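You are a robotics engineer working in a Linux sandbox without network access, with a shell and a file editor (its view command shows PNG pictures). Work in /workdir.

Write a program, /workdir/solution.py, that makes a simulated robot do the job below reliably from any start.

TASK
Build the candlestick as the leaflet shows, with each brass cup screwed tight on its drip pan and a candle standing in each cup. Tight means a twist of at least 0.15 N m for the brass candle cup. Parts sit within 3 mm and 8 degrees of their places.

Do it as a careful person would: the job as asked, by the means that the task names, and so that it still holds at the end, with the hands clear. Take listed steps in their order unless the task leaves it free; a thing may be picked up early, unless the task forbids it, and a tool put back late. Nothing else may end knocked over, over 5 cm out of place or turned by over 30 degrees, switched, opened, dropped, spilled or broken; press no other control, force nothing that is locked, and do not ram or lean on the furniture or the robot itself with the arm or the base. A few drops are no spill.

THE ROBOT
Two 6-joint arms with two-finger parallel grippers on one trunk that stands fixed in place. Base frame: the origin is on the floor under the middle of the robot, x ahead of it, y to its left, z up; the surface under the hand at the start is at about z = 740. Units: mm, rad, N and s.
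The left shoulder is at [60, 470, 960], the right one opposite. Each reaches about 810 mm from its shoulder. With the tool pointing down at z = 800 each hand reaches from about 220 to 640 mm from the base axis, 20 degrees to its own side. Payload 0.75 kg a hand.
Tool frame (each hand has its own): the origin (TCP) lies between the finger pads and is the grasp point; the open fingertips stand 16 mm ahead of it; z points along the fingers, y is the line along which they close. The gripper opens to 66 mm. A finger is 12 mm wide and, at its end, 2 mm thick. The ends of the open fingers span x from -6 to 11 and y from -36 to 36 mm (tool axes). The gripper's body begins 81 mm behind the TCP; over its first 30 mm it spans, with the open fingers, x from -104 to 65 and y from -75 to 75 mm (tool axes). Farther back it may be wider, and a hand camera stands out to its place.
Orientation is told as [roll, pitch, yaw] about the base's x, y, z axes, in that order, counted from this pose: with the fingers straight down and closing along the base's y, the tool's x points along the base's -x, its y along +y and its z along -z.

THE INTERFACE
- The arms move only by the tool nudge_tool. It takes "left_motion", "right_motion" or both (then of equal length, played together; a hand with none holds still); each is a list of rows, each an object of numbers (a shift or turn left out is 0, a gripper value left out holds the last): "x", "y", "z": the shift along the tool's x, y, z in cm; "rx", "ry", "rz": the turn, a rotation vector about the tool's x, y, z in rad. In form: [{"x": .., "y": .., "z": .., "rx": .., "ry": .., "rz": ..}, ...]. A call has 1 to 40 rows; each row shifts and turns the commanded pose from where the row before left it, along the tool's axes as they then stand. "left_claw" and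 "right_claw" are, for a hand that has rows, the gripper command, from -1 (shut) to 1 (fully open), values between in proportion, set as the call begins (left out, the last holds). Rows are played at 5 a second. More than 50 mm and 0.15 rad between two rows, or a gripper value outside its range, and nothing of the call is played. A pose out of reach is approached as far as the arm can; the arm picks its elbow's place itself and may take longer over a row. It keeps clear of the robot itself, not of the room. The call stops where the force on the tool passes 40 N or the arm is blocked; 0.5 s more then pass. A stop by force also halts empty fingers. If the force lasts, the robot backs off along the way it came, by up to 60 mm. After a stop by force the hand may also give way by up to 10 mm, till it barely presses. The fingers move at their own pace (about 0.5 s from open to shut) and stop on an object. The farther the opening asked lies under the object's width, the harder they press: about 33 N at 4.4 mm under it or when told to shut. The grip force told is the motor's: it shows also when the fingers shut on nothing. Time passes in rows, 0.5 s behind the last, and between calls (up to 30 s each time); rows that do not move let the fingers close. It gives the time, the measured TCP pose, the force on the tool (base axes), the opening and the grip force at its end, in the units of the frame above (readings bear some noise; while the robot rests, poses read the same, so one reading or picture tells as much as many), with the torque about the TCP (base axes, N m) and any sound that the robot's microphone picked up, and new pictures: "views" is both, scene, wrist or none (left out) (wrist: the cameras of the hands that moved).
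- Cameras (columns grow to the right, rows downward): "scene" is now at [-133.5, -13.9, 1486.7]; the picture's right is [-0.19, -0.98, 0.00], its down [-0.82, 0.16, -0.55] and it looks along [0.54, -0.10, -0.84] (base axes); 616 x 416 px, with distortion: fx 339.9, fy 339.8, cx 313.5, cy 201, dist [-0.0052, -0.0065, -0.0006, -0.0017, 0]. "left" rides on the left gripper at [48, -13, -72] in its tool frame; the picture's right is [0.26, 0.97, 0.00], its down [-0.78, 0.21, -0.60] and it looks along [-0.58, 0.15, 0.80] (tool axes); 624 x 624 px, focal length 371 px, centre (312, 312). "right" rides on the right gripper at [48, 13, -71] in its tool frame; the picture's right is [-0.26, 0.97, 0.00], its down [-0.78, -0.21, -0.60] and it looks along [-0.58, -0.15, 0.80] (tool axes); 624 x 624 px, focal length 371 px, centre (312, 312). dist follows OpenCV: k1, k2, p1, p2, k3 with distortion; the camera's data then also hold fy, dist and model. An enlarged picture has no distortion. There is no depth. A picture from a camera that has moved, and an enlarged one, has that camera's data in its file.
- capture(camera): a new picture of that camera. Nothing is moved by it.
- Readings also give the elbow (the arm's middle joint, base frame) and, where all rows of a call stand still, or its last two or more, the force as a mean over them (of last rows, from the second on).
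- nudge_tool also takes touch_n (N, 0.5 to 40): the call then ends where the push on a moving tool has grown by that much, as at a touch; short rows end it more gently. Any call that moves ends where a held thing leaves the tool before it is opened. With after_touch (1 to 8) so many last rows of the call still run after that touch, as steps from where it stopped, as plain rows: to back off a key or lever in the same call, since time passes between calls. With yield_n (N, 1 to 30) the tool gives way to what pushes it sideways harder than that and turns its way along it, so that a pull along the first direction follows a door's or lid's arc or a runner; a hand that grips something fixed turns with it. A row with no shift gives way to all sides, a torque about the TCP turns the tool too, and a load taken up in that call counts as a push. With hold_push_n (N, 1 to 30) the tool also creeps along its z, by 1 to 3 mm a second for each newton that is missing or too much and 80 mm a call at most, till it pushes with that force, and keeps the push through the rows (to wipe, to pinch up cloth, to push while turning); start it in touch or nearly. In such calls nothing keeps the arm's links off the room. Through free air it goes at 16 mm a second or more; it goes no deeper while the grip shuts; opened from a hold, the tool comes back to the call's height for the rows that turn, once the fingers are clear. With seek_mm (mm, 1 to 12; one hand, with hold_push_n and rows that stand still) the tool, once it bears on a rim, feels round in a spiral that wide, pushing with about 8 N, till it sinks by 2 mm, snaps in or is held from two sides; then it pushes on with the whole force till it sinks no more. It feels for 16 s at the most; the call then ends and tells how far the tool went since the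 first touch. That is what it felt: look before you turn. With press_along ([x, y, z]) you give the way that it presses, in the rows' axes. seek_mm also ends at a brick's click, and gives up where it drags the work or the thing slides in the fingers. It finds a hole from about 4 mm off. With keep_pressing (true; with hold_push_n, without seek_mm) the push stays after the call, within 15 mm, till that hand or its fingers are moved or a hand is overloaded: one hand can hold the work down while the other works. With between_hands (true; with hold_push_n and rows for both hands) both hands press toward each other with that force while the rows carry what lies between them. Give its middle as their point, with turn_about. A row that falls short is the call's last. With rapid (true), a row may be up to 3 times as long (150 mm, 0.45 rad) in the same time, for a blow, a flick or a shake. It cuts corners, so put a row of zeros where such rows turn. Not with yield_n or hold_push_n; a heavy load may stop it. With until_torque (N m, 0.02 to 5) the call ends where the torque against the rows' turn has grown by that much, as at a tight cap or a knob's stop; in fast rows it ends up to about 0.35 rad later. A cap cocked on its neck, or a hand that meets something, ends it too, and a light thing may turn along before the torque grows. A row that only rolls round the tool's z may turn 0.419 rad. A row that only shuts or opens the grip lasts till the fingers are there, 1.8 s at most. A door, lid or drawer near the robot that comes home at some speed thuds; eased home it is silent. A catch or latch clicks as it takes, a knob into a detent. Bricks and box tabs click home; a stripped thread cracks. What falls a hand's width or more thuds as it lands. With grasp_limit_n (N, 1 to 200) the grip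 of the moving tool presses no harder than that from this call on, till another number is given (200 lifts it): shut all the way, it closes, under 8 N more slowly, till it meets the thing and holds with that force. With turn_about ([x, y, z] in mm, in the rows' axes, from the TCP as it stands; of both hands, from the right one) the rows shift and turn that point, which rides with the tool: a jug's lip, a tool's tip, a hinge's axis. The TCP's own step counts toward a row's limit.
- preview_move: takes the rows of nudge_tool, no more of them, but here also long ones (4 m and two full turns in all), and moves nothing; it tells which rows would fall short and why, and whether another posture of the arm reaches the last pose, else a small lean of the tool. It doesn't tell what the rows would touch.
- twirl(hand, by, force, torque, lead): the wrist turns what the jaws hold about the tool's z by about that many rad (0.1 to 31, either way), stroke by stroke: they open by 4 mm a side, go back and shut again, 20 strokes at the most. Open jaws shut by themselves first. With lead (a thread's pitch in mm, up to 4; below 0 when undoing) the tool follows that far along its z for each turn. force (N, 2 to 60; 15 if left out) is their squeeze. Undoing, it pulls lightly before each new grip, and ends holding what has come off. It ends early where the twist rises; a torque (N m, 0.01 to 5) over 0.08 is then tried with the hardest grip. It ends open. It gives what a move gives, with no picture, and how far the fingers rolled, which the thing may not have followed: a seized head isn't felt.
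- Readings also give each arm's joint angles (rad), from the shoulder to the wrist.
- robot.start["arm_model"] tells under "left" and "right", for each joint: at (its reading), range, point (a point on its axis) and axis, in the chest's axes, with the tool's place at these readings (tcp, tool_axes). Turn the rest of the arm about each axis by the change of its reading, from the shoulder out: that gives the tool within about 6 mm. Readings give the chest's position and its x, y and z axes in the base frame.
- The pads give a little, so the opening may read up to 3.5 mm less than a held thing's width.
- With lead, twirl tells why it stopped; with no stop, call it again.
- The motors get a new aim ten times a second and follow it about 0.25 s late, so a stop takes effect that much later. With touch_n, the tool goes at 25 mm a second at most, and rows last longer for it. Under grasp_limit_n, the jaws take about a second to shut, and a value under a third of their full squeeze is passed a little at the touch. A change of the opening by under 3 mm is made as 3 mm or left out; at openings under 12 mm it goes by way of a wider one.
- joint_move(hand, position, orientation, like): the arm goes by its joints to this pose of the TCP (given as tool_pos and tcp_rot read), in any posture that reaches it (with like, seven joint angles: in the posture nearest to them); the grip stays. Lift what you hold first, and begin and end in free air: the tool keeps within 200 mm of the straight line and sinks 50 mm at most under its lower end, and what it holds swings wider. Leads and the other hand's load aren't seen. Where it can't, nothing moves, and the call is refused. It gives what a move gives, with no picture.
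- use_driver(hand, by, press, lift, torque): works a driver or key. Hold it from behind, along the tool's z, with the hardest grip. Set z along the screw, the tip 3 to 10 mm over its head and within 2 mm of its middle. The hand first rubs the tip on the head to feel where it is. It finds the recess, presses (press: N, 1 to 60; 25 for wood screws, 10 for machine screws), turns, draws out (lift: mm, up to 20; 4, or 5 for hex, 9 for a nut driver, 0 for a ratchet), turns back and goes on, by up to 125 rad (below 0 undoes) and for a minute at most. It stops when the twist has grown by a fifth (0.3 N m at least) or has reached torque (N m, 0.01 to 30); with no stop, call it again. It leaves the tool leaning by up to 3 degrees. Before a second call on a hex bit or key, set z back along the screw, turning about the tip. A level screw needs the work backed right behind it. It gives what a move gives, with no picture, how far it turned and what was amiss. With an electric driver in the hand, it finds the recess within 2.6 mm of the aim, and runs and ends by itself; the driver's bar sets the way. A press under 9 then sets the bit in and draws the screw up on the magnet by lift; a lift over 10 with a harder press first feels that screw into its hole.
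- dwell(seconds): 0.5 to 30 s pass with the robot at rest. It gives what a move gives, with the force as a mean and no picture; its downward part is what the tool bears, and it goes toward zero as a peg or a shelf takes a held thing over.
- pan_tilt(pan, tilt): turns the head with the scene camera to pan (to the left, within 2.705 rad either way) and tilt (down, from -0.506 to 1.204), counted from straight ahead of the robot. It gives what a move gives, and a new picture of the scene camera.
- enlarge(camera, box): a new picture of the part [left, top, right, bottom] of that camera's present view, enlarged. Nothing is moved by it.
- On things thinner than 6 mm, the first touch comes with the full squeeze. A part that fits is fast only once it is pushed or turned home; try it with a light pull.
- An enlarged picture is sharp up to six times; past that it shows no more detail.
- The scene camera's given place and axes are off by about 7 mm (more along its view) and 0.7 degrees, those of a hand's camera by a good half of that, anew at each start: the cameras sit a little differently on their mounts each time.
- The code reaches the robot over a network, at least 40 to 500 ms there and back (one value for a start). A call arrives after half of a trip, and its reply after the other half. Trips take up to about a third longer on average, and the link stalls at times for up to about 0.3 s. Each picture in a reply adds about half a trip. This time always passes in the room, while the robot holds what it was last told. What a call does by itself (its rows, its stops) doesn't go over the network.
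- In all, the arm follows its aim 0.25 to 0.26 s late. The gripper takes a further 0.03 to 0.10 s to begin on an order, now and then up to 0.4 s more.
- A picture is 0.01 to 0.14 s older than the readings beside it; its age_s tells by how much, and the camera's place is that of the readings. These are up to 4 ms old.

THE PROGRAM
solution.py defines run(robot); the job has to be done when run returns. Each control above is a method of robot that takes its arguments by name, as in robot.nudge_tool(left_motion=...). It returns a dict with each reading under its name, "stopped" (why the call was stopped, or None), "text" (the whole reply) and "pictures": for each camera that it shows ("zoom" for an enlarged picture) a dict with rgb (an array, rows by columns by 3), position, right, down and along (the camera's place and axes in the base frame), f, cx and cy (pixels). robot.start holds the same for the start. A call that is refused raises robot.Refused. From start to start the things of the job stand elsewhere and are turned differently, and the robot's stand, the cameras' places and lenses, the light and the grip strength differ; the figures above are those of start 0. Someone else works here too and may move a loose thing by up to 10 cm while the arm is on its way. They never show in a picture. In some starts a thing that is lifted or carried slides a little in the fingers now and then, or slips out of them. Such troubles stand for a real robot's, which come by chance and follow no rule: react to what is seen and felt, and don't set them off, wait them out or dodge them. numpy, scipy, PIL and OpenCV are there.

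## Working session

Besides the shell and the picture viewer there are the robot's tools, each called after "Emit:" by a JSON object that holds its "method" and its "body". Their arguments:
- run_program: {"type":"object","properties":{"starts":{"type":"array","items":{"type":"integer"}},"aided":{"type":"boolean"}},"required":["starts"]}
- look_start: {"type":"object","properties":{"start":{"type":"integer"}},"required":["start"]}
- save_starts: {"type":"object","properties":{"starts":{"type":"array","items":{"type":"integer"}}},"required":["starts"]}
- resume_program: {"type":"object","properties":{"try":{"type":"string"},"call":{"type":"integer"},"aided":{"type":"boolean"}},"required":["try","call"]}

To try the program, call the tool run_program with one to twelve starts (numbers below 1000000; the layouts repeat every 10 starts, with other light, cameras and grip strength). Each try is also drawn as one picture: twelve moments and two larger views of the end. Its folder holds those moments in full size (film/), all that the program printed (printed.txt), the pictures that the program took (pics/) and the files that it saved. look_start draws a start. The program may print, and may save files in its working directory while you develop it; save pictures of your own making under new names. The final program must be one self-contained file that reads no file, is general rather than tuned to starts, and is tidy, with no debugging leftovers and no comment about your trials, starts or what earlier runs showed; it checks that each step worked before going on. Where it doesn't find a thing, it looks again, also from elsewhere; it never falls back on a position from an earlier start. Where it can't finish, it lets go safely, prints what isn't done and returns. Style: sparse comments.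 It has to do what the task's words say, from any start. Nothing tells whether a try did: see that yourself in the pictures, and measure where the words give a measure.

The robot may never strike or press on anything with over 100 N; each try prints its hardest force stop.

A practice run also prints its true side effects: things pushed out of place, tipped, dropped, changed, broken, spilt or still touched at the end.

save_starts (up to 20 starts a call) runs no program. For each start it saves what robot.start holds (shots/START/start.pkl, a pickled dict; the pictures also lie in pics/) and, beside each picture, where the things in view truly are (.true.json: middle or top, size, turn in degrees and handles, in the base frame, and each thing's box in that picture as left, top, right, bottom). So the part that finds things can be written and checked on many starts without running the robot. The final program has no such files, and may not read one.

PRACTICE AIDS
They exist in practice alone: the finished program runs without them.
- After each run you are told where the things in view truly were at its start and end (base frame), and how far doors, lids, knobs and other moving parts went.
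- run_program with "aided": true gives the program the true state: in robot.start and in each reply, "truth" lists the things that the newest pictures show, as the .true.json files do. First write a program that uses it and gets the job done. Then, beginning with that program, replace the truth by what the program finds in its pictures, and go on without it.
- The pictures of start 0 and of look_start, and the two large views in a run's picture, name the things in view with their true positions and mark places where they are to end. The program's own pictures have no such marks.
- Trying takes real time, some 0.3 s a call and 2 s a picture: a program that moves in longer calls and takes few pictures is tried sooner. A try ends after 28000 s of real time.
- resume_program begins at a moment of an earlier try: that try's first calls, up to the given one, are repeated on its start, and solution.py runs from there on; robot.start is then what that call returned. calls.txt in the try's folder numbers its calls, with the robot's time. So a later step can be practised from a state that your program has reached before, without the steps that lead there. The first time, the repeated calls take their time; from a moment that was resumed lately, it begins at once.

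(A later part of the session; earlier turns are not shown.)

```bash
cd /workdir; cat dev/h_plan.py dev/c_shapes.py
```

```text
# ---------------------------------------------------------------- room around the gripper

# Boxes in the tool frame: x from, x to, half width (for the fingers: beyond their inner face), z from, z to, whether it widens backwards.
FINGERS = np.array([(-5, 5, 1.5, -40, 16, 1), (-31, 21, 32, -80, -40, 0)])
BODY = np.array([(-33, 30, 76, -106, -78, 0), (-108, -30, 28, -140, -95, 0), (26, 64, 30, -100, -64, 0), (-42, 42, 42, -245, -100, 0)])
PLATFORM_FRONT, PLATFORM_TOP = 160.0, 845.0
NOTHING = np.zeros((0, 4))


def box_gap(G, boxes, spheres):
    """For each tool frame, the least distance between the boxes and the spheres."""
    low, high = G[:, :3, 3].min(0) - (260, 260, 90), G[:, :3, 3].max(0) + (260, 260, 300)
    spheres = spheres[((spheres[:, :3] > low) & (spheres[:, :3] < high)).all(1)].astype(np.float32)
    if not len(spheres):
        return np.full(len(G), 99.0)
    G = G.astype(np.float32)
    x, y, z = (G[:, :3, :3].transpose(0, 2, 1) @ (spheres[:, :3].T - G[:, :3, 3:])).transpose(1, 0, 2)
    y, least = np.abs(y), np.float32(1e6)
    for x0, x1, half, z0, z1, widens in boxes.astype(np.float32):
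        level = np.clip(z, z0, z1)
        if widens:
            x0, x1, half = x0 - 0.346 * (z1 - level), x1 + 0.209 * (z1 - level), half + 0.407 * (z1 - level)
        least = np.minimum(least, ((x - np.clip(x, x0, x1)) ** 2 + np.maximum(y - half, 0) ** 2) * (1 - 0.14 * widens) + (z - level) ** 2)
    return (np.sqrt(least) - spheres[:, 3]).min(1).astype(float)


def room(hand, q, opening, spheres, between=NOTHING, load=NOTHING):
    """Least clearance at each posture; `between` may lie between the fingers, `load` rides in the tool frame."""
    G = hand.pose(q)
    boxes = np.vstack([FINGERS + (0, 0, opening / 2, 0, 0, 0), BODY])
    X = G[:, :3, :3] @ np.vstack([grid(b[:2], (-b[2], b[2]), b[3:5]) for b in boxes[1:]]).T + G[:, :3, 3:]
    gaps = [box_gap(G, boxes, spheres), box_gap(G, BODY, between), 1.5 * (X[:, 2].min(1) - TABLE),
            np.maximum(X[:, 0] - PLATFORM_FRONT, X[:, 2] - PLATFORM_TOP).min(1)]
    elbow, wrist, _ = links(hand.name, q + hand.linkage.bias[:6])
    tall = np.vstack([spheres, between])
    tall = tall[tall[:, 2] + tall[:, 3] > min(wrist[:, 2].min(), elbow[:, 2].min()) - 80]
    if len(tall):
        along, offset = (elbow - wrist)[:, None] / FORE, tall[:, :3] - wrist[:, None]
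        offset = offset - along * np.clip((offset * along).sum(2, keepdims=True), 0, FORE)
        gaps.append((np.linalg.norm(offset, axis=2) - tall[:, 3] - 45).min(1))
    if len(load):
        for_each = [np.c_[apply(T, load[:, :3]), load[:, 3]] for T in G]
        gaps.append([min(gap(L, spheres[np.abs(spheres[:, :3] - L[0, :3]).max(1) < 190]), (L[:, 2] - L[:, 3]).min() - TABLE + 8) for L in for_each])
    return np.min(gaps, 0)


def raised(hand, T, level):
    """The tool frame lifted to that height, and drawn in where the arm is too short."""
    T = shifted(T, UP * max(level - T[2, 3], 0))
    w = T[:3, 3] - WRIST * T[:3, 2] - SHOULDER[hand.name]
    excess = norm(w[:2]) - np.sqrt(max(592 ** 2 - w[2] ** 2, 1e4))
    return shifted(T, -max(excess, 0) * unit(w * (1, 1, 0))) if T[2, 3] <= level + 1 else T


def route(hand, goal, opening, spheres, load=NOTHING):
    """The lowest joint path to the goal that keeps clear of the spheres."""
    start, end, best = hand.T, hand.posture(goal), (-1e9, None)
    for level in (0, 835, 865, 900, 940, 990, 1050, 1110):
        if 0 < level < min(start[2, 3], goal[2, 3]) + 5:
            continue
        up = hand.line(hand.q, raised(hand, start, level)) if level else [hand.q]
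        down = hand.line(end, raised(hand, goal, level))[::-1] if level else [end]
        path = np.vstack([hand.q, up, np.linspace(up[-1], down[0], int(np.abs(up[-1] - down[0]).max() / 0.035) + 2), down, end])
        X = hand.pose(path)[:, :3, 3]
        gaps = room(hand, path, opening, spheres, load=load)
        needed = np.minimum.reduce([np.full(len(X), 20.0), gaps[0] - 2 + 0.25 * np.linalg.norm(X - X[0], axis=1),
                                    gaps[-1] - 2 + 0.25 * np.linalg.norm(X - X[-1], axis=1)])
        spare = min((gaps - needed).min(), 200 * (leeway(path).min() - min(leeway(path[[0, -1]]).min(), 0) + 0.06))
        if spare >= 0:
            return path
        best = max(best, (spare, path), key=lambda b: b[0])
    if best[0] < -9:
        raise Trouble("no free way for the %s hand" % hand.name)
    return best[1]


class Ground:
    """Where the table is bare, and spheres over whatever else stands on it, from the scene camera's view."""
    STEP = 14.0

    def __init__(self, view, colours, bodies):
        covered = view.silhouette(bodies)
        bare = cv2.morphologyEx(colours.bare.astype(np.uint8), cv2.MORPH_OPEN, np.ones((3, 3), np.uint8))
        _, labels, sizes, _ = cv2.connectedComponentsWithStats(bare, connectivity=4)
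        self.top = np.zeros_like(bare)
        cv2.fillConvexPoly(self.top, cv2.convexHull(cv2.findNonZero(np.uint8(labels == 1 + sizes[1:, 4].argmax()))), 1)
        near = cv2.dilate(covered, np.ones((7, 7), np.uint8)) | cv2.dilate(covered, np.ones((41, 41), np.uint8)) & ~colours.coloured
        inner = cv2.erode(self.top, np.ones((13, 13), np.uint8)) > 0
        clutter = (near == 0) & (bare == 0) & (inner | colours.coloured & (colours.light > 0.6))
        rims = cv2.morphologyEx(np.log(colours.light + 0.1), cv2.MORPH_GRADIENT, np.ones((3, 3), np.uint8)) > 0.12
        rims &= (cv2.erode(self.top, np.ones((21, 21), np.uint8)) > 0) & (cv2.dilate(covered, np.ones((61, 61), np.uint8)) == 0)
        rims &= cv2.dilate(np.uint8(clutter & (colours.coloured | (colours.light < 0.3))), np.ones((15, 15), np.uint8)) == 0
        clutter |= cv2.morphologyEx(np.uint8(rims), cv2.MORPH_CLOSE, np.ones((45, 45), np.uint8)) > 0
        clutter = cv2.morphologyEx(np.uint8(clutter), cv2.MORPH_OPEN, np.ones((5, 5), np.uint8))
        self.clutter = cv2.morphologyEx(clutter, cv2.MORPH_CLOSE, np.ones((9, 9), np.uint8))
        self.view = View(self.top[..., None], view.f, *view.c, view.T)
        self.cells = np.stack(np.meshgrid(*[np.arange(a, b, self.STEP) for a, b in BENCH.T], [TABLE], indexing="ij"), -1)[:, :, 0]
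        self.refresh(view.T)

    def marked(self, mask, X):
        uv = np.clip(np.round(self.view.project(X)).astype(int), 0, (self.view.w - 1, self.view.h - 1))
        return mask[uv[..., 1], uv[..., 0]] > 0

    def refresh(self, camera):
        self.view.T = camera
        above = self.cells[:, :, None] + UP * np.array([2, 8, 14, 21, 28, 35])[:, None]
        height = 7 * np.cumprod(self.marked(self.clutter, above), 2).sum(2)
        self.spheres = balls(self.cells[height > 0] + UP * (height[height > 0, None] - 7), 7)

    def block(self, X):
        cv2.circle(self.clutter, tuple(int(c) for c in self.view.project(X * (1, 1, 0) + UP * (TABLE + 5))), 22, 1, -1)

    def carries(self, X, radius):
        rim = X[..., None, :] * (1, 1, 0) + ring(radius, TABLE, 12)
        return (self.marked(self.top, rim) & on_bench(rim)).all(-1)


# ---------------------------------------------------------------- grasps

Grasp = namedtuple("Grasp", "G height width opening mass")


class Grasps:
    """Tool frames in the part's own frame; grasps of one family differ only by a turn that leaves the part the same."""

    def __init__(self, kind, spins, leans, heights, ahead, width, margin, roll=0.0):
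        self.width, self.opening, self.mass = width, min(width + margin, 66), kind.mass
        table = grid(spins, sorted({s * lean for lean in leans for s in (1, -1)}), heights)
        R = turns(2, np.radians(table[:, 0])) @ turns(1, np.radians(table[:, 1])) @ DOWNWARD @ rot_z(roll)
        G = frames(UP * table[:, 2:] - ahead * R[..., 2], R)
        clear = box_gap(G, BODY, kind.spheres) > 5
        self.G, self.table = G[clear], table[clear]

    def __getitem__(self, i):
        return Grasp(self.G[i], self.table[i, 2], self.width, self.opening, self.mass)

    @lru_cache(None)
    def families(self, symmetry):
        keys = np.c_[self.table[:, 0] % (360 / symmetry) if symmetry else 0 * self.table[:, 0], self.table[:, 1:]]
        return np.unique(keys, axis=0, return_inverse=True)[1].ravel()


@lru_cache(None)
def grasp_sets(kind, rest):
    """The usual grasps, then those for far or cramped places."""
    height, ahead, width, spins = kind.grip
    if kind is FOOT:
        return [Grasps(kind, spins, (20, 28, 36, 44, 50), (60, 75, 90), ahead, width, 26)]
    if rest == UPRIGHT:
        fine = np.arange(0, 360, 7.5) if len(spins) > 8 else np.add.outer(spins, (-7, 0, 7)).ravel()
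        heights = (height, height + {CANDLE: 8, CUP: 4, SPACER: 5}.get(kind, 0))
        return [Grasps(kind, spins, (0, 10, 20, 28, 36, 44, 50, 56), [height], ahead, width, 17),
                Grasps(kind, fine, (0, 6, 12, 18, 24, 29) + tuple(range(33, 61, 3)), set(heights), ahead, width, 10)]
    if rest == UPSIDE_DOWN:
        return [Grasps(kind, spins, (124, 130, 136), [kind.height / 2], ahead, width, 17)]
    spins, ahead = spins if kind.symmetry == 2 else ROUND, max(ahead, 21.3 - kind.side)
    sets = [Grasps(kind, spins, (44, 50, 56, 62, 75, 90, 105, 120), [height], ahead, width, 17),
            Grasps(kind, spins, range(48, 140, 6), (0.7 * height, height, 1.17 * height), ahead, width, 9)]
    if kind in (CUP, SPACER):
        sets.append(Grasps(kind, range(0, 360, 6), [90], [kind.height / 2], ahead, kind.height, 12, np.pi / 2))
    return sets


def rate(hand, G, grasp, spheres, hover, between=NOTHING, wanted=True, lenience=0.0, lifting=True):
    """Cost of working at each tool frame, coming from `hover` away; infinite where it can't be done."""
    cost = np.full(len(G), np.inf)
    tilt = np.arccos(np.clip(-G[:, 2, 2], -1, 1))
    tips = G[:, 2, 3] - TABLE - np.abs(G[:, 2, :3]) @ (5, grasp.opening / 2, 16) + 2 * lenience
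    index = np.flatnonzero(wanted & (tilt < 1.1 + lenience) & (np.abs(G[:, 2, 1]) < 0.2 + 0.05 * lenience) & (tips > 1))
    G, tilt = G[index], tilt[index]
    q, above = hand.solve(G), hand.solve(frames(G[:, :3, 3] + np.broadcast_to(hover, (len(cost), 3))[index], G[:, :3, :3]))
    spare, excess = np.minimum(leeway(q), leeway(above)) + 0.012 * lenience, lifting * strain(q, grasp.mass) - hand.strength
    ok = (spare > 0) & (np.abs(q - above).max(1) < 0.8 + lenience) & (excess < 0)
    if ok.any():
        gaps = room(hand, np.vstack([q[ok], above[ok]]), grasp.opening, spheres, between).reshape(2, -1).min(0) + 2 * lenience
        glance = np.arccos(np.clip(0.58 * G[ok, 2, 0] - 0.8 * G[ok, 2, 2], -1, 1))
        cost[index[ok]] = np.where(gaps > min(0.26 * (grasp.opening - grasp.width), 4.5), (tilt[ok] / 0.7) ** 2 + 0.04 / (spare[ok] + 0.03)
                                   + 2 * np.maximum(glance - 0.65, 0) ** 2 + (10 / np.maximum(gaps, 2)) ** 1.5
                                   + 30 * np.maximum(excess[ok] + 0.05, 0), np.inf)
    return cost


def overload(hand, G, grasp):
    """How much nearer to the shoulder the part should be, for the arm to lift it with ease."""
    excess = strain(hand.solve(G), grasp.mass) - hand.strength
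    return np.where(excess > -0.025, (excess + 0.05) / STRAIN_PER_MM, 0)


def best_pair(first, second, families):
    """The cheapest two grasps of one family: their cost and their indices."""
    least = np.full(families.max() + 1, np.inf)
    np.minimum.at(least, families, second)
    i = (first + least[families]).argmin()
    return first[i] + least[families[i]], i, np.where(families == families[i], second, np.inf).argmin()

# ---------------------------------------------------------------- shapes of the parts

IRON, BRASS, WAX, STEEL, BLACK, LINE = range(6)


def ring(r, z, n=32, x=0.0, phase=0.0):
    a = phase + np.arange(n) * 2 * np.pi / n
    return np.stack([x + r * np.cos(a), r * np.sin(a), np.full(n, float(z))], 1)


def square(side, z):
    return ring(side / np.sqrt(2), z, 4, phase=np.pi / 4)


def lathe(profile, n=32, x=0.0):
    return np.vstack([ring(r, z, n, x) for r, z in profile])


def grid(xs, ys, zs):
    return np.array([(x, y, z) for x in xs for y in ys for z in zs], float)


def balls(centres, r):
    return np.c_[centres, np.full(len(centres), float(r))]


def column(r, low, high, x=0.0):
    return balls([(x, 0, z) for z in np.linspace(low, high, int((high - low) / r) + 2)], r)


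class Shape:
    """Convex pieces (points, stuff) and inner outlines (points, piece, side they show on, near or far half, pixels per mm needed)."""

    def __init__(self, pieces, loops=(), roughness=0.1):
        self.V = np.vstack([p[0] for p in list(pieces) + list(loops)])
        ends = np.cumsum([0] + [len(p[0]) for p in list(pieces) + list(loops)])
        spans = list(zip(ends[:-1], ends[1:]))
        self.pieces = [(a, b, p[1]) for (a, b), p in zip(spans, pieces)]
        self.loops = [(a, b) + tuple(p[1:]) for (a, b), p in zip(spans[len(pieces):], loops)]
        self.middle = (self.V.min(0) + self.V.max(0)) / 2
        self.radius = float(np.linalg.norm(self.V - self.middle, axis=1).max())
        self.stuff, self.roughness = pieces[0][1], roughness


class Kind:
    """A kind of part: its shape, spheres that cover it, its turn symmetry (0: round) and where the fingers take it.

    grip is (height on the axis, how far ahead of the TCP that point lies, width, turns of the closing line in degrees).
    """

    def __init__(self, name, shape, spheres, symmetry, grip, count=1, side=None, mass=0.03):
        self.name, self.shape, self.spheres, self.symmetry = name, shape, np.vstack(spheres), symmetry
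        self.grip, self.count, self.side, self.mass = grip, count, side, mass
        self.height = float(shape.V[:, 2].max())


def stud(top, length, x=0.0):
    return lathe([(2.89, top - length), (2.89, top - 1.0), (2.09, top)], 12, x), STEEL


def arm_kind(name, low, high, reach, seat, top, path, grip):
    """The origin is under the hub; the path is the middle line of one strap."""
    pieces = [(lathe([(10.5, 0), (12.9, 2.36), (12.9, high - low - 1.6), (11.3, high - low)], 24), IRON)]
    path = np.array(path) - [0, low]
    k = np.r_[0, np.cumsum(np.linalg.norm(np.diff(path, axis=0), axis=1) ** 0.5)]
    line = CubicSpline(k, path, bc_type="natural")(np.linspace(0, k[-1], 13))
    along = np.gradient(line, axis=0, edge_order=2)
    across = along[:, ::-1] * [-1, 1] / np.linalg.norm(along, axis=1)[:, None]
    seat, top = seat - low, top - low
    spheres = [column(13.5, 7, high - low - 7)]
    for s in (1, -1):
        cuts = [[[s * q[0], y, q[1]] for q in (p + 2.24 * n, p - 2.24 * n) for y in (-7.8, 7.8)] for p, n in zip(line, across)]
        pieces += [(np.array(a + b), IRON) for a, b in zip(cuts, cuts[1:])]
        pieces += [(lathe([(7.8, seat - 7.1), (11.9, seat - 3.1), (11.9, seat)], 24, s * reach), IRON), stud(top, top - seat, s * reach)]
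        spheres += [balls(np.c_[s * line[1:, 0], np.zeros(12), line[1:, 1]], 8.5),
                    [(s * reach, 0, seat - 5, 12), (s * reach, 0, top - 5, 5)]]
    kind = Kind(name, Shape(pieces, [(square(10.84, high - low), 0, 1, 0, 0)]), spheres, 2, grip, side=8.0, mass=0.29)
    kind.reach, kind.seat, kind.hub, kind.stud = reach, seat, high - low, top - seat
    return kind


ROUND = range(0, 360, 15)
POST_TOP, POST_SQUARE, POST_BASE, POST_SIDE = 157.4, 138.0, 22.0, 9.63
FOOT = Kind("foot", Shape([(lathe([(63.2, 0), (62.7, 6.9), (45, 14.0), (25, 19.9), (12, POST_BASE)], 48), IRON),
                           (np.vstack([square(POST_SIDE, POST_BASE), square(POST_SIDE, POST_SQUARE), square(5.62, 143.1)]), IRON),
                           stud(POST_TOP, 14.3)]),
            [balls(ring(50, -2, 20), 14.5), balls(ring(28, -2, 8), 22), [(0, 0, 0, 24)], column(7, 26, 151)],
            4, (70, 0, 9.6, range(0, 360, 90)))
BALL = Kind("ball", Shape([(lathe([(14.3, 0), (17.1, 5), (19.3, 10), (20.2, 15), (20.8, 20), (20.2, 25), (19.6, 30),
                                   (16.3, 37.4), (7.7, 40)]), IRON)], [(square(10.8, 40), 0, 1, 0, 0)]),
            [[(0, 0, 20, 22)]], 4, (20, 10, 41, ROUND), side=20.6, mass=0.29)
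SPACER = Kind("spacer", Shape([(lathe(zip((11, 12.5, 13.1, 13.3, 13.5, 13.3, 13.1, 12.5, 11), np.linspace(0, 34, 9)), 8), BRASS)],
                              [(square(10.85, 34), 0, 1, 0, 0)]),
              [column(14, 8, 26)], 4, (18, 6, 25, np.arange(22.5, 360, 45)), side=12.4, mass=0.11)
LONG = arm_kind("long arm", 30.04, 46.6, 117.9, 44.55, 57.4, [(10, 38.6), (25, 36), (45, 21.6), (65, 7.5), (85, 2.7), (105.3, 9),
                                                              (114.7, 22), (118, 39)], (8.5, 9, 25.8, (0, 180)))
SHORT = arm_kind("short arm", 22.04, 54.6, 81.9, 34.7, 47.2, [(10, 30.9), (20, 28.2), (34, 15), (47, 5.1), (60, 1.9), (75.7, 9),
                                                              (80.4, 19), (82.2, 30)], (24, 8, 25.8, ROUND))
PAN = Kind("pan", Shape([(lathe([(14, 0), (25.05, 2.8), (26.1, 10.8)]), IRON)],
                        [(ring(24.5, 10.8), 0, 1, 0, 2), (ring(26.1, 10.8), 0, 1, 1, 2), (ring(23.6, 4.55), 0, 1, -1, 0),
                         (ring(3.63, 2.9, 12), 0, 1, 0, 0)]),
           [balls(ring(18, 5, 10), 9), [(0, 0, 2, 9)]], 0, (8, 11.5, 52, ROUND), 5)
CUP = Kind("cup", Shape([(lathe([(10.3, 0), (10.3, 6.9)], 24), BRASS), (lathe([(10.3, 6.9), (13.1, 11.9), (13.3, 34.4)], 24), BRASS)],
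                        [(ring(12, 34.4, 24), 1, 1, 0, 0), (ring(13.3, 34.4, 24), 1, 1, 1, 2)]),
           [column(14, 9, 26)], 0, (24, 6.5, 26.5, ROUND), 5, side=13.3)
CANDLE = Kind("candle", Shape([(lathe([(9, 0), (10.4, 4), (10.4, 71.9), (4.1, 78.9)], 24), WAX)], [(ring(10.4, 71.9, 24), 0, 1, 1, 0)]),
              [column(11, 8, 72), [(0, 0, 82, 4)]], 0, (58, 2, 20.8, ROUND), 5, side=10.4)
RACK = Kind("rack", Shape([(grid(np.clip((x - 24, x + 24), -114.5, 114.5), (-17.8, 17.8), (0, 20)), WAX) for x in range(-96, 97, 48)]
                          + [(grid((s * 114.5, s * 136.5), (-12, 12), (0, 3)), IRON) for s in (1, -1)],
                          [(ring(11.2, 20, 16, 48 * (k - 2)), k, 1, 0, 0) for k in range(5)], roughness=1.2),
            [balls(grid(np.linspace(-108.5, 108.5, 21), (-11.8, 11.8), (5, 14)), 6), balls(grid(np.linspace(-108.5, 108.5, 15), [0], [14]), 6),
             balls(grid((-131, -120, 120, 131), (-6, 6), [-1]), 7)], 2, None)
LEAFLET = Kind("leaflet", Shape([(grid((0, 2), (-210, 210), (1, 297)) @ rot_y(np.pi / 6).T, STEEL)], roughness=2.0),
               [balls(grid([27], range(-200, 201, 25), range(10, 290, 25)) @ rot_y(np.pi / 6).T, 30)], 1, None)
KINDS = (FOOT, BALL, LONG, SPACER, SHORT, PAN, CUP, CANDLE, RACK, LEAFLET)


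def section(z, back, front, inner, outer):
    return [[x, y, z] for x in (back, front) for y in (inner, outer)]


def jaws(width, *sections):
    return Shape([(np.array(sum(piece, [])) * [1, s, 1] + [0, s * width / 2, 0], BLACK) for s in (1, -1) for piece in sections])


def blades(width):
    return jaws(width, (section(16, -5, 5, -0.05, 1.5), [[-23.7, 4.9, -38], [14.8, 4.9, -38], [16.3, 23.5, -38], [-23.7, 23.5, -38]]))


def roots(width):
    return jaws(width, (section(-36, -23, 15, 4.5, 24), section(-40, -24.5, 18, 4.5, 27), section(-47, -26.5, 21, 4.5, 30),
                        section(-54, -29, 21, 5, 31), section(-60, -31, 17, 5, 32)),
                (section(-60, -31, 17, 5, 32), section(-78, -31, 15, 5, 32)))
```

```bash
cd /workdir; cat dev/z_dev.py; cat build.py; cat ck.py stp.py lg.sh; ls runs/031_start29 | head -30; ls runs/031_start29 | wc -l
```

```text
# ================= DEV =================
import sys, os, time, pickle, traceback, builtins
sys.path.insert(0,'/workdir')
import devlib, resource
T0=time.time()
devlib.G=globals()
np.set_printoptions(suppress=True,linewidth=200,precision=1)
LOG=open('log.txt','w',buffering=1)
def print(*a): builtins.print(f'[{ROBOT.n} {ROBOT.t:.0f}]',*a,file=LOG)
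class Proxy:
    def __init__(s,r): s.r=r; s.start=r.start; s.Refused=r.Refused; s.n=RESUME[1] if RESUME else 0; s.t=r.start.get('time_s',0); s.truth=r.start.get('truth',[])
    def __getattr__(s,name):
        f=getattr(s.r,name)
        def call(**k):
            r=f(**k); s.n+=1; s.t=r.get('time_s',s.t)
            if r.get('truth'): s.truth=r['truth']
            extra=[l for l in r['text'].split('\n') if not l.startswith(('left','right','chest','head','time_s','stops so far'))]
            if extra and name not in('enlarge','capture','pan_tilt') and any('picture' not in l and 'torque grew' not in l for l in extra): print('  TEXT',name,' | '.join(extra)[:700])
            return r
        return call
def truth_of(p):
    key={'foot':'candlestick foot','candle':'beeswax','cup':'cup','long arm':'long','short arm':'short'}.get(p.kind.name,p.kind.name)
    ts=[t for t in ROBOT.truth if key in t['name']]
    if not ts: return None
    t=min(ts,key=lambda t:norm(np.array(t['centre'])-p.middle))
    return t if norm(np.array(t['centre'])-p.middle)<45 else None
def overlay(job,hand,name):
    v=job.view; img=(255*(v.rgb/255.)**0.7).astype(np.uint8)
    for p,f in job.fits.items():
        line=Outline(v,[(p.kind.shape,f.T)]+overlapping(v,p.kind.shape,f.T,job.bodies(hand.camera,p)),1,5)
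        for q in line.uv: cv2.circle(img,(int(q[0]*16),int(q[1]*16)),14,(0,255,0) if f.believed else (255,0,0),-1,cv2.LINE_AA,4)
    cv2.putText(img,name,(4,16),0,.6,(255,255,0),2); cv2.imwrite(f'o{name}.jpg',img[...,::-1])
def wrap_method(cls,name,after=None,before=None):
    f=getattr(cls,name)
    def g(self,*a,**k):
        if before: before(self,*a,**k)
        r=f(self,*a,**k)
        if after: after(self,r,*a,**k)
        return r
    setattr(cls,name,g)
def before_look(job,hand,*sought):
    job.prior={p:inv(hand.T)@p.T for p in sought}
    pic=hand.reply.get('pictures',{}).get(hand.name)
    if KEEP and pic is not None:
        h,g=job.__dict__.pop('view',None),job.ground; job.ground=None; job.fits=None; w=job.wide; job.wide=None
        other=[(o,o.reply) for o in job.hands if o is not hand]
        for o,r in other: o.reply={k:v for k,v in r.items() if k!='pictures'}
        devlib.save((job,hand,sought),f'k{ROBOT.n}.pkl'); job.ground=g; job.wide=w
def after_look(job,r,hand,*sought):
    out=[]
    for p,f in job.fits.items():
        s=f"{p.kind.name[:3]}{f.share:.2f}{'' if f.believed else '!'}"
        if p in sought:
            d=untwist(inv(job.prior[p])@inv(hand.T)@p.T); R=p.T[:3,:3]; s+=f"/{f.count} d{R@d[:3]} r{np.degrees(R@d[3:])}"
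            t=truth_of(p)
            if t and TRUTH: s+=f" e{p.middle-t['centre']}"+(f"y{np.degrees(wrap(heading(p.T[:3,0])-np.radians(t['yaw']),2*np.pi/p.kind.symmetry)):.0f}" if p.kind.symmetry else '')+(f"t{t['tilt']}" if t['tilt'] not in(0,90) else '')
        out.append(s)
    print('  look',hand.name[0],' '.join(out)); overlay(job,hand,str(ROBOT.n))
wrap_method(Eyes,'look',after_look,before_look)
MOVES=open('moves.txt','w',buffering=1)
def before_follow(h,*a,**k): h.q0=h.q.copy(); h.side0=h.side.copy()
def after_follow(h,r,path,pace=1,opening=None,look=False,free=True):
    if free: builtins.print(HANDS.index(h.name),KINDS.index(h.held.kind) if h.held else -1,pace,*h.side0,*h.side,*np.r_[h.q0,h.q,backward(h.name,h.command),path[-1]].round(5),file=MOVES)
    if VERBOSE:
        d=untwist(inv(h.pose(np.array(path[-1])))@h.T); print('    mv',h.name[0],h.T[:3,3],'miss',h.T[:3,:3]@d[:3],'F',np.array(h.reply[h.name+'_ft_force']),'w',h.width,'' if free else 'contact')
wrap_method(Hand,'follow',after_follow,before_follow)
wrap_method(Hand,'grip',lambda h,r,*a,**k:print('  grip',a[0],'->',r,h.reply[h.name+'_grip_force']))
def before_sink(h,point,target,*a,**k): h.dbg=[target-apply(h.T,point)]; h.dbgp=(point,target)
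STEPF=open('steps.txt','w',buffering=1)
def before_step(h,dq,**k): h.q0=h.q.copy(); h.side0=h.side.copy(); h.u0=backward(h.name,h.command)
def after_step(h,r,dq,**k):
    builtins.print(ROBOT.n,HANDS.index(h.name),KINDS.index(h.held.kind) if h.held else -1,*h.side0,*h.side,*np.r_[h.q0,h.q,h.u0,backward(h.name,h.command),dq].round(5),file=STEPF)
    if getattr(h,'dbgp',None): h.dbg.append(h.dbgp[1]-apply(h.T,h.dbgp[0]))
def after_sink(h,r,*a,**k): print('  sink',r,' '.join('%.1f,%.1f,%.1f'%tuple(-m) for m in h.dbg),'Fz',h.reply[h.name+'_ft_force'][2]); h.dbgp=None
wrap_method(Hand,'sink',after_sink,before_sink); wrap_method(Hand,'step',after_step,before_step)
wrap_method(Skills,'pick',None,lambda j,h,p,g:print('PICK',h.name,p.kind.name,'rest',rest_of(p.T),p.middle,'open',g.opening,'tilt',round(np.degrees(np.arccos(np.clip(-(p.T@g.G)[2,2],-1,1)))),'q',h.solve(p.T@g.G)))
wrap_method(Hand,'roll',lambda h,r,a,*x,**k:print('  roll',round(a,2),'->',h.q[5].round(2),'M',round(h.felt_twist(),2),(h.reply['stopped'] or '')[:12]))
wrap_method(Skills,'screw_on',None,lambda j,h,s,sp:print('SCREW',s.T[:3,3]))
wrap_method(Skills,'set_down',None,lambda j,h,g:print('DOWN',g[:3,3],'rest',rest_of(g)))
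wrap_method(Skills,'fit_on',None,lambda j,h,s,sp:print('FIT',s.kind.name,s.T[:3,3]))
wrap_method(Skills,'height_over',lambda j,r,p,s:print('  height',round(r,1),'lateral',apply(inv(s.T),p.T[:3,3])[:2]))
wrap_method(Skills,'settle',lambda j,r,h,s:print('  seated',(lambda e:(e[:3],np.degrees(e[3:])))(untwist(inv(s.local)@s.part.local))))
wrap_method(Job,'inspect',None,lambda j,s:print('INSPECT',s.kind.name,s.T[:3,3]))
wrap_method(Job,'recover',None,lambda j,h:print('RECOVER',h.name,h.held and h.held.kind.name))
wrap_method(Job,'peer',None,lambda j,X,*a:print('PEER',X,a))
wrap_method(Planner,'rehearse',lambda j,r,site,*a,**k:print('  rehearse',site[:2,3],round(np.degrees(heading(site[:3,0]))),round(r,0),f'cpu {time.process_time():.0f}'))
wrap_method(Eyes,'check_fingers',lambda j,r,h,v:print('  fingers',r,inv(h.camera.local)[:3,3]))
wrap_method(Job,'choose_site',lambda j,r:print('SITE',j.site[:2,3],round(np.degrees(heading(j.site[:3,0])))))
wrap_method(Job,'calibrate',lambda j,r,h:print('  bias',1000*h.linkage.bias[:6],h.linkage.bias[6:],'flange',h.flange.local[:3,3]))
wrap_method(Eyes,'adopt',lambda j,r,*a,**k:print('  adopt: unknown',[p.kind.name for p in j.parts if not p.known]))
def after_overview(job,v): cv2.imwrite(f's{ROBOT.n}.jpg',v.rgb[...,::-1]); pickle.dump((v.rgb,v.f,v.c,v.T),open(f's{ROBOT.n}.pkl','wb'))
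wrap_method(Eyes,'overview',after_overview)
def true_yaws():
    t={x['name']:x for x in ROBOT.truth}; f=t.get('candlestick foot')
    if not f: return 'no foot'
    pans=[np.array(x['centre'])-f['centre'] for x in ROBOT.truth if 'pan' in x['name']]
    ends=lambda z:[p for p in pans if abs(p[2]-z)<4]
    fine=['%.1f'%wrap(np.degrees(heading(e[0]-e[1]))-f['yaw'],90) if len(e)==2 else '-' for e in (ends(2),ends(50))]
    return f"foot {f['yaw']} {f['centre'][:2]} "+' '.join(n[:5]+'%.0f'%wrap(t[n]['yaw']-f['yaw'],90) for n in ('iron ball','long candle arm','brass spacer','short candle arm') if n in t)+' pans '+' '.join(fine)
wrap_method(Skills,'look_at_arm',lambda j,r,h,c:print('  ARM skews %.1f %.1f foot %.1f'%tuple(np.degrees([j.slots[2].skew(),j.slots[4].skew(),heading(j.foot.T[:3,0])])),j.foot.T[:2,3],'TRUE',true_yaws()))
wrap_method(Skills,'push',None,lambda j,h,c,s,**k:print('PUSH',h.name,c.carrier.kind.name,round(np.degrees(s),1)))
wrap_method(Skills,'square_arms',None,lambda j:print('SQUARE gaps',j.sweep_gap(1),j.sweep_gap(-1)))
class Enough(BaseException): pass
def checkpoint(job):
    job.view=job.fits=None
    for h in job.hands: h.reply={k:v for k,v in h.reply.items() if k!='pictures'}
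    job.wide._layers=None; devlib.save(job,f'c{ROBOT.n}.pkl'); print('STEP',f'cpu {time.process_time():.0f} wall {time.time()-T0:.0f} rss {resource.getrusage(0).ru_maxrss//1024}')
    job.steps=getattr(job,'steps',0)+1
    if job.steps>STEPS: raise Enough()
wrap_method(Job,'step',None,checkpoint)
def run(robot):
    global ROBOT
    ROBOT=Proxy(robot); job=None
    try:
        try:
            if RESUME:
                job=devlib.load(f'/workdir/runs/{RESUME[0]}/c{RESUME[1]}.pkl'); job.steps=0
                for k,v in dict(top_cup=job.slots[-6],squarings=0,square=False).items(): job.__dict__.setdefault(k,v)
            else:
                job=Job(ROBOT); job.begin()
            main(job)
        except Trouble as e: print('Stopping:',e)
        job.finish()
    except Enough: pass
    except BaseException:
        print(traceback.format_exc()[-1200:])
    builtins.print('calls',ROBOT.n,'cpu',round(time.process_time()),'undone',sum(not s.done for s in job.slots))
def main(job): job.work()
import glob,sys
opts=dict(RESUME=None,STEPS=99,VERBOSE=0,KEEP=1,TRUTH=1); extra=''
for a in sys.argv[1:]:
    if '=' in a: k,v=a.split('=',1); opts[k]=eval(v) if k!='RESUME' else (v.split(':')[0],int(v.split(':')[1]))
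    elif a!='final': extra+=open(a).read()
s=''.join(open(f).read()+'\n' for f in sorted(glob.glob('/workdir/dev/[a-y]_*.py')) if 'c_old' not in f).rstrip('\n')+'\n'
if 'final' not in sys.argv: s+=''.join(f'{k}={v!r}\n' for k,v in opts.items())+open('/workdir/dev/z_dev.py').read()+extra
compile(s,'solution.py','exec'); open('/workdir/solution.py','w').write(s); print(len(s.split('\n')),'lines')
exec(open('/workdir/load.py').read())
import devlib
devlib.G=globals(); ROBOT=None
np.set_printoptions(suppress=True,linewidth=200,precision=2)
def ck(run,n,c='c'): return devlib.load(f'/workdir/runs/{run}/{c}{n}.pkl')
exec(open('ck.py').read())
np.set_printoptions(precision=0)
for a in sys.argv[1:]:
    s,lo,hi=a.split(':'); S=np.loadtxt(f'runs/{s}/steps.txt'); print(a)
    for r in S[(S[:,0]>=int(lo))&(S[:,0]<=int(hi))]:
        h=HANDS[int(r[1])]; q0,q,u0,u,dq=r[15:45].reshape(5,6); z=lambda q:forward(h,q)[2,3]
        print(int(r[0]),'q12 %.2f %.2f'%tuple(q0[1:3]),'side',r[4:6].astype(int),r[10:12].astype(int),'want',1000*dq[1:5],'got',1000*(q-q0)[1:5],'u-q',1000*(u-q)[1:5],'dz %.1f %.1f'%(z(q0+dq)-z(q0),z(q)-z(q0)))
#!/bin/bash
# brief log
grep -v "stops so far: [0-9]*, the hardest at [0-9]* N$\|  grip\|    mv\|STEP\|roll -" runs/$1/log.txt | sed -E 's/(\] e\[[^]]*\][yt0-9-]*|r\[[^]]*\])( [a-z]{3}[01]\.[0-9]{2}!?)+$/\1/; s/ r\[[^]]*\]//g; s/  +/ /g; s/^\[([0-9]+) [0-9]+\]/\1/; s/sink (True|False) ([^ ]+) .* ([^ ]+ [^ ]+ Fz)/sink \1 \2 .. \3/' | cut -c1-${2:-170}
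c100.pkl
c121.pkl
c137.pkl
c146.pkl
c148.pkl
c16.pkl
c167.pkl
c184.pkl
c185.pkl
c202.pkl
c208.pkl
c214.pkl
c220.pkl
c226.pkl
c232.pkl
c238.pkl
c245.pkl
c252.pkl
c260.pkl
c34.pkl
c47.pkl
c85.pkl
calls.txt
film
film.png
k10.pkl
k100.pkl
k101.pkl
k11.pkl
k111.pkl
127
```

```bash
cd /workdir; cat dev/f_belief.py; ./lg.sh 031_start29 170 | head -90
```

```text
# ---------------------------------------------------------------- one Kalman filter over hands, cameras and parts

def adjoint(T):
    A = np.kron(np.eye(2), T[:3, :3])
    A[:3, 3:] = np.cross(T[:3, 3], T[:3, :3].T).T
    return A


def variances(*sigmas):
    return np.diag(np.square(sigmas))


class Belief:
    def __init__(self):
        self.P, self.nodes = np.zeros((0, 0)), []

    def add(self, node, size):
        self.nodes.append(node)
        self.P = np.pad(self.P, (0, size))
        return slice(len(self.P) - size, len(self.P))

    def between(self, viewer, node):
        """Frame of the node in the viewer's, its Jacobian and its covariance."""
        T = inv(viewer.T) @ node.T
        A = node.jacobian() - adjoint(inv(T)) @ viewer.jacobian()
        return T, A, A @ self.P @ A.T

    def fuse(self, viewer, node, fit, noise, gate=np.inf):
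        T, A, S = self.between(viewer, node)
        gain = np.linalg.inv(np.eye(6) + fit.H @ (S + noise))
        pull = gain @ (fit.H @ untwist(inv(T) @ fit.T) + fit.v)
        if pull @ (S + noise) @ pull > gate:
            return False
        PA = self.P @ A.T
        for n in self.nodes:
            n.correct(PA[n.at] @ pull)
        self.P -= PA @ gain @ fit.H @ PA.T
        self.P = (self.P + self.P.T) / 2
        return True


class Node:
    """A frame told in its parent's, or in the base frame."""

    def __init__(self, belief, parent, local, cov):
        self.belief, self.at = belief, belief.add(self, 6)
        self.put(parent, local, cov)

    def put(self, parent, local, cov):
        self.parent, self.local = parent, local
        self.belief.P[self.at] = self.belief.P[:, self.at] = 0
        self.loosen(cov)

    def loosen(self, cov):
        self.belief.P[self.at, self.at] += cov

    def forget(self, keep, cov):
        """Lets an error that wanders with the posture decay towards zero."""
        self.local = twist(keep * untwist(self.local))
        self.belief.P[self.at] *= keep
        self.belief.P[:, self.at] *= keep
        self.loosen((1 - keep ** 2) * cov)

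    def correct(self, d):
        self.local = self.local @ twist(d)

    @property
    def T(self):
        return self.local if self.parent is None else self.parent.T @ self.local

    def jacobian(self):
        J = np.zeros((6, len(self.belief.P))) if self.parent is None else adjoint(inv(self.local)) @ self.parent.jacobian()
        J[:, self.at] += np.eye(6)
        return J


class Linkage:
    """An arm whose joints' zeros and whose shoulder lie a little off."""

    def __init__(self, belief, hand):
        self.belief, self.hand, self.at = belief, hand, belief.add(self, 9)
        self.q, self.bias = np.zeros(6), np.zeros(9)
        belief.P[self.at, self.at] = variances(0.02, 0.006, 0.008, 0.05, 0.03, 0.05, 4, 4, 3)

    def correct(self, d):
        self.bias = self.bias + d

    def pose(self, q):
        T = forward(self.hand, q + self.bias[:6])
        T[..., :3, 3] += self.bias[6:]
        return T

    def solve(self, T):
        return backward(self.hand, frames(T[..., :3, 3] - self.bias[6:], T[..., :3, :3])) - self.bias[:6]

    @property
    def T(self):
        return self.pose(self.q)

    def jacobian(self):
        J, T = np.zeros((6, len(self.belief.P))), self.T
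        D = inv(T) @ self.pose(self.q + 1e-6 * np.eye(6))
        J[:, self.at] = np.c_[np.c_[D[:, :3, 3], D[:, 2, 1], D[:, 0, 2], D[:, 1, 0]].T / 1e-6, np.r_[T[:3, :3].T, np.zeros((3, 3))]]
        return J


class Part(Node):
    """A part: on the table (no parent), in a hand, or on the candlestick."""

    def __init__(self, belief, kind):
        super().__init__(belief, None, np.eye(4), np.zeros((6, 6)))
        self.kind, self.known, self.mounted = kind, False, False
        self.turn_known = self.vague = False

    def lay(self, T, shift, turn):
        self.put(None, T, in_own_axes(T, (shift, shift, 0.15, 0.003, 0.003, turn if self.kind.symmetry or rest_of(T) == LYING else 0.003)))
        self.known, self.mounted = True, False

    def turn(self, angle):
        A, P = np.kron(np.eye(2), rot_z(angle)), self.belief.P
        self.local = self.local @ frame(R=rot_z(angle))
        P[self.at] = A.T @ P[self.at]
        P[:, self.at] = P[:, self.at] @ A

    @property
    def spheres(self):
        return spheres_at(self.kind, self.T)

    @property
    def middle(self):
        return apply(self.T, self.kind.shape.middle)


def model_noise(view, shape, T):
    """What a fit may be off by, because the shape is known only so well."""
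    sight = T[:3, :3].T @ apply(T, shape.middle)
    error = shape.roughness + 0.3 * norm(sight) / view.f
    depth = np.r_[sight * error / shape.radius, 0, 0, 0]
    return variances(*[error] * 3, *[1.5 * error / shape.radius] * 3) + np.outer(depth, depth)
9 adopt: unknown ['leaflet']
10 fingers True [-1. -7.9 89.8]
10 look l foo0.88! lon0.76! pan0.81 pan0.73 pan0.89 sho0.89 pan0.85
11 fingers True [-1. -7.9 89.8]
11 look l sho0.89
12 fingers True [-1. -7.9 89.8]
12 look l foo0.83 pan0.65 pan0.68
12 bias [ 2.7 -1.5 5. -20.6 -22.2 15.2] [-1.9 -1.9 1.5] flange [ 2.8 -0.1 -1. ]
14 fingers True [-5.9 -6.9 90.2]
14 look r foo0.88 cup0.94 rac1.00 cup0.98 spa0.97 pan0.62 pan0.95
15 fingers True [-5.9 -6.9 90.2]
15 look r rac0.99 spa0.91 can0.95 cup0.99 cup0.94 can0.94! cup1.00
16 fingers True [-5.9 -6.9 90.3]
16 look r foo0.81 lon0.90 cup1.00
16 bias [-18.7 -1.1 0.5 44.9 -0.3 56.2] [-0.7 -3.1 0.1] flange [ 3.7 -0. -0.2]
16 rehearse [360. -25.] 149 148.0 cpu 20
16 rehearse [360. -25.] 59 inf cpu 22
16 rehearse [315. 0.] 59 inf cpu 23
16 rehearse [315. -50.] 59 inf cpu 25
16 rehearse [ 315. -100.] 59 inf cpu 26
16 rehearse [360. -75.] -16 149.0 cpu 28
16 rehearse [330. -50.] 89 inf cpu 29
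16 rehearse [330. -75.] 134 inf cpu 30
16 rehearse [360. -75.] 59 152.0 cpu 32
16 rehearse [ 330. -100.] 104 inf cpu 33
16 rehearse [375. -75.] 89 inf cpu 35
16 rehearse [ 375. -125.] 14 inf cpu 36
16 rehearse [345. 25.] 134 inf cpu 38
16 rehearse [ 330. -125.] 134 inf cpu 39
16 rehearse [ 375. -125.] -16 inf cpu 40
16 rehearse [315. -25.] 119 inf cpu 41
16 rehearse [ 375. -125.] 74 inf cpu 42
16 rehearse [330. 50.] 89 inf cpu 43
16 rehearse [345. 25.] 29 inf cpu 44
16 rehearse [ 360. -125.] 44 inf cpu 45
16 rehearse [ 375. -125.] 134 138.0 cpu 46
16 rehearse [315. 50.] 59 inf cpu 47
16 rehearse [ 375. -125.] 104 inf cpu 48
16 rehearse [315. 75.] 119 inf cpu 49
16 SITE [ 375. -125.] 134
16 PICK right spacer rest 0 [ 469.1 -280.4 757. ] open 42 tilt 0 q [ 0.4 -0.7 1.5 -0. 0.8 1.7]
17 look r spa0.94/101 d[0.3 0.6 0.2] e[ 0.2 -1.9 -0. ]y0
21 sink True -1.7,0.1,8.3 .. -0.1,-1.4,0.7 -0.5,-0.5,0.5 Fz -0.9
23 DOWN [ 361. -250. 740.] rest 0
25 look r spa0.96/90 d[ 0.5 -0.2 -0.3] e[-0.2 -1. 0. ]y-0
32 sink True 0.8,-0.8,9.5 .. 3.0,0.1,0.8 3.2,0.3,0.7 Fz 10.3
34 look r spa0.92/98 d[ 0.2 -0.1 -0. ] e[ 0.3 -1.7 -0. ]y0
34 PICK right cup rest 1 [ 348. -105.6 753.3] open 43.5 tilt 34 q [ 1.1 -0.8 1.8 -1.4 0.4 -1.2]
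35 look r cup0.99/78 d[-0.6 1.5 0.3] e[-0.2 -1.3 0.3]
41 sink False -0.3,0.1,11.0 .. -0.5,0.3,4.9 -0.4,0.5,4.9 Fz 3.9
43 DOWN [307. 74. 740.] rest 0
44 look r cup0.96/53 d[-1.1 -0.2 -0.6] e[ 1. -1.4 1.9]t2
45 TEXT nudge_tool the right wrist leant on something, up to 7 N
46 TEXT nudge_tool the right wrist leant on something, up to 7 N
47 TEXT nudge_tool the right wrist leant on something, up to 6 N
47 sink False 0.9,4.9,17.5 1.1,5.3,17.4 1.1,5.3,17.5 Fz 4.9
47 Trying again: something lies where the cup was to go.
47 RECOVER right cup
48 TEXT nudge_tool the right wrist leant on something, up to 6 N
49 TEXT nudge_tool the right wrist leant on something, up to 7 N
49 DOWN [ 361. -124.8 753.3] rest 1
50 look r cup1.00/57 d[0.1 0.1 0.3] e[ 0.8 -2. 1.4]t88
56 sink False -6.7,-16.2,1.9 .. -5.5,-15.1,1.2 -5.5,-15.2,1.0 Fz 16.8
59 look r cup1.00/78 d[-0.3 0. 0.1] e[ 0.3 -2.4 0.3]
59 PICK right cup rest 1 [ 353.3 -163.4 753.3] open 43.5 tilt 34 q [ 0.6 -0.9 2. 1.4 0.5 0.9]
60 look r cup0.99/80 d[0. 0.2 0. ] e[ 0.3 -2.4 0.3]
68 sink True -3.6,-13.6,4.0 .. -3.2,-5.0,0.4 -1.3,-3.0,1.9 Fz -0.9
70 DOWN [ 361. -430. 740.] rest 0
72 look r cup0.98/48 d[-2.2 -2.6 -0.9] e[-1. -4.1 1.1]t4
83 sink True 7.8,6.0,15.9 .. 6.2,7.3,1.0 6.2,7.5,0.7 Fz 18.3
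85 look r cup0.87/71 d[-0.4 1.6 0.2] e[-0.2 -2.4 0.3]
85 PICK right cup rest 1 [ 396.3 -357.8 753.3] open 43.5 tilt 0 q [ 0.3 -0.9 1.9 -0. 0.6 1.6]
86 look r cup0.97/61 d[-0.5 0.2 0.3]
91 sink True -3.3,-1.3,10.5 .. -1.7,-1.0,2.7 0.4,-0.3,-0.1 Fz 4.0
93 DOWN [ 379. -357.2 753.3] rest 1
94 look r cup1.00/52 d[ 0. -0.5 0.6]
98 sink True -3.3,-1.6,9.6 .. -3.7,-2.2,1.9 -3.8,-2.1,0.4 Fz 7.1
100 look r cup0.99/72 d[1.3 0.4 0.1]
100 PICK right cup rest 1 [ 376.3 -341.8 753.3] open 43.5 tilt 40 q [ 0.7 -0.7 1.6 -0.6 1.2 -0.6]
101 look r cup0.98/79 d[-0.1 0.2 -0.1]
108 sink True -1.9,-1.0,10.1 .. 1.2,0.6,-0.5 0.1,0.9,-0.5 Fz -1.8
110 DOWN [ 379. -322. 740.] rest 0
111 look r cup0.98/58 d[ 0.3 -0.9 0. ]
118 sink False 1.5,-2.1,9.5 .. 0.3,-2.0,1.4 0.5,-1.8,1.3 Fz 19.0
121 look r cup0.96/131 d[-1. 0.3 0.3]
121 PICK right cup rest 1 [ 450.3 -222.2 753.2] open 43.5 tilt 40 q [ 0.4 -0.2 0.7 0.3 1.8 -2.7]
122 look r cup0.91/165 d[0.5 0.2 0.4]
126 sink True 0.9,-0.4,8.1 -0.9,-0.7,3.5 -0.8,0.3,-1.5 Fz 2.1
128 DOWN [ 505. -304. 740.] rest 0
129 look r cup0.82/119 d[-0. 0.1 0.8]
```

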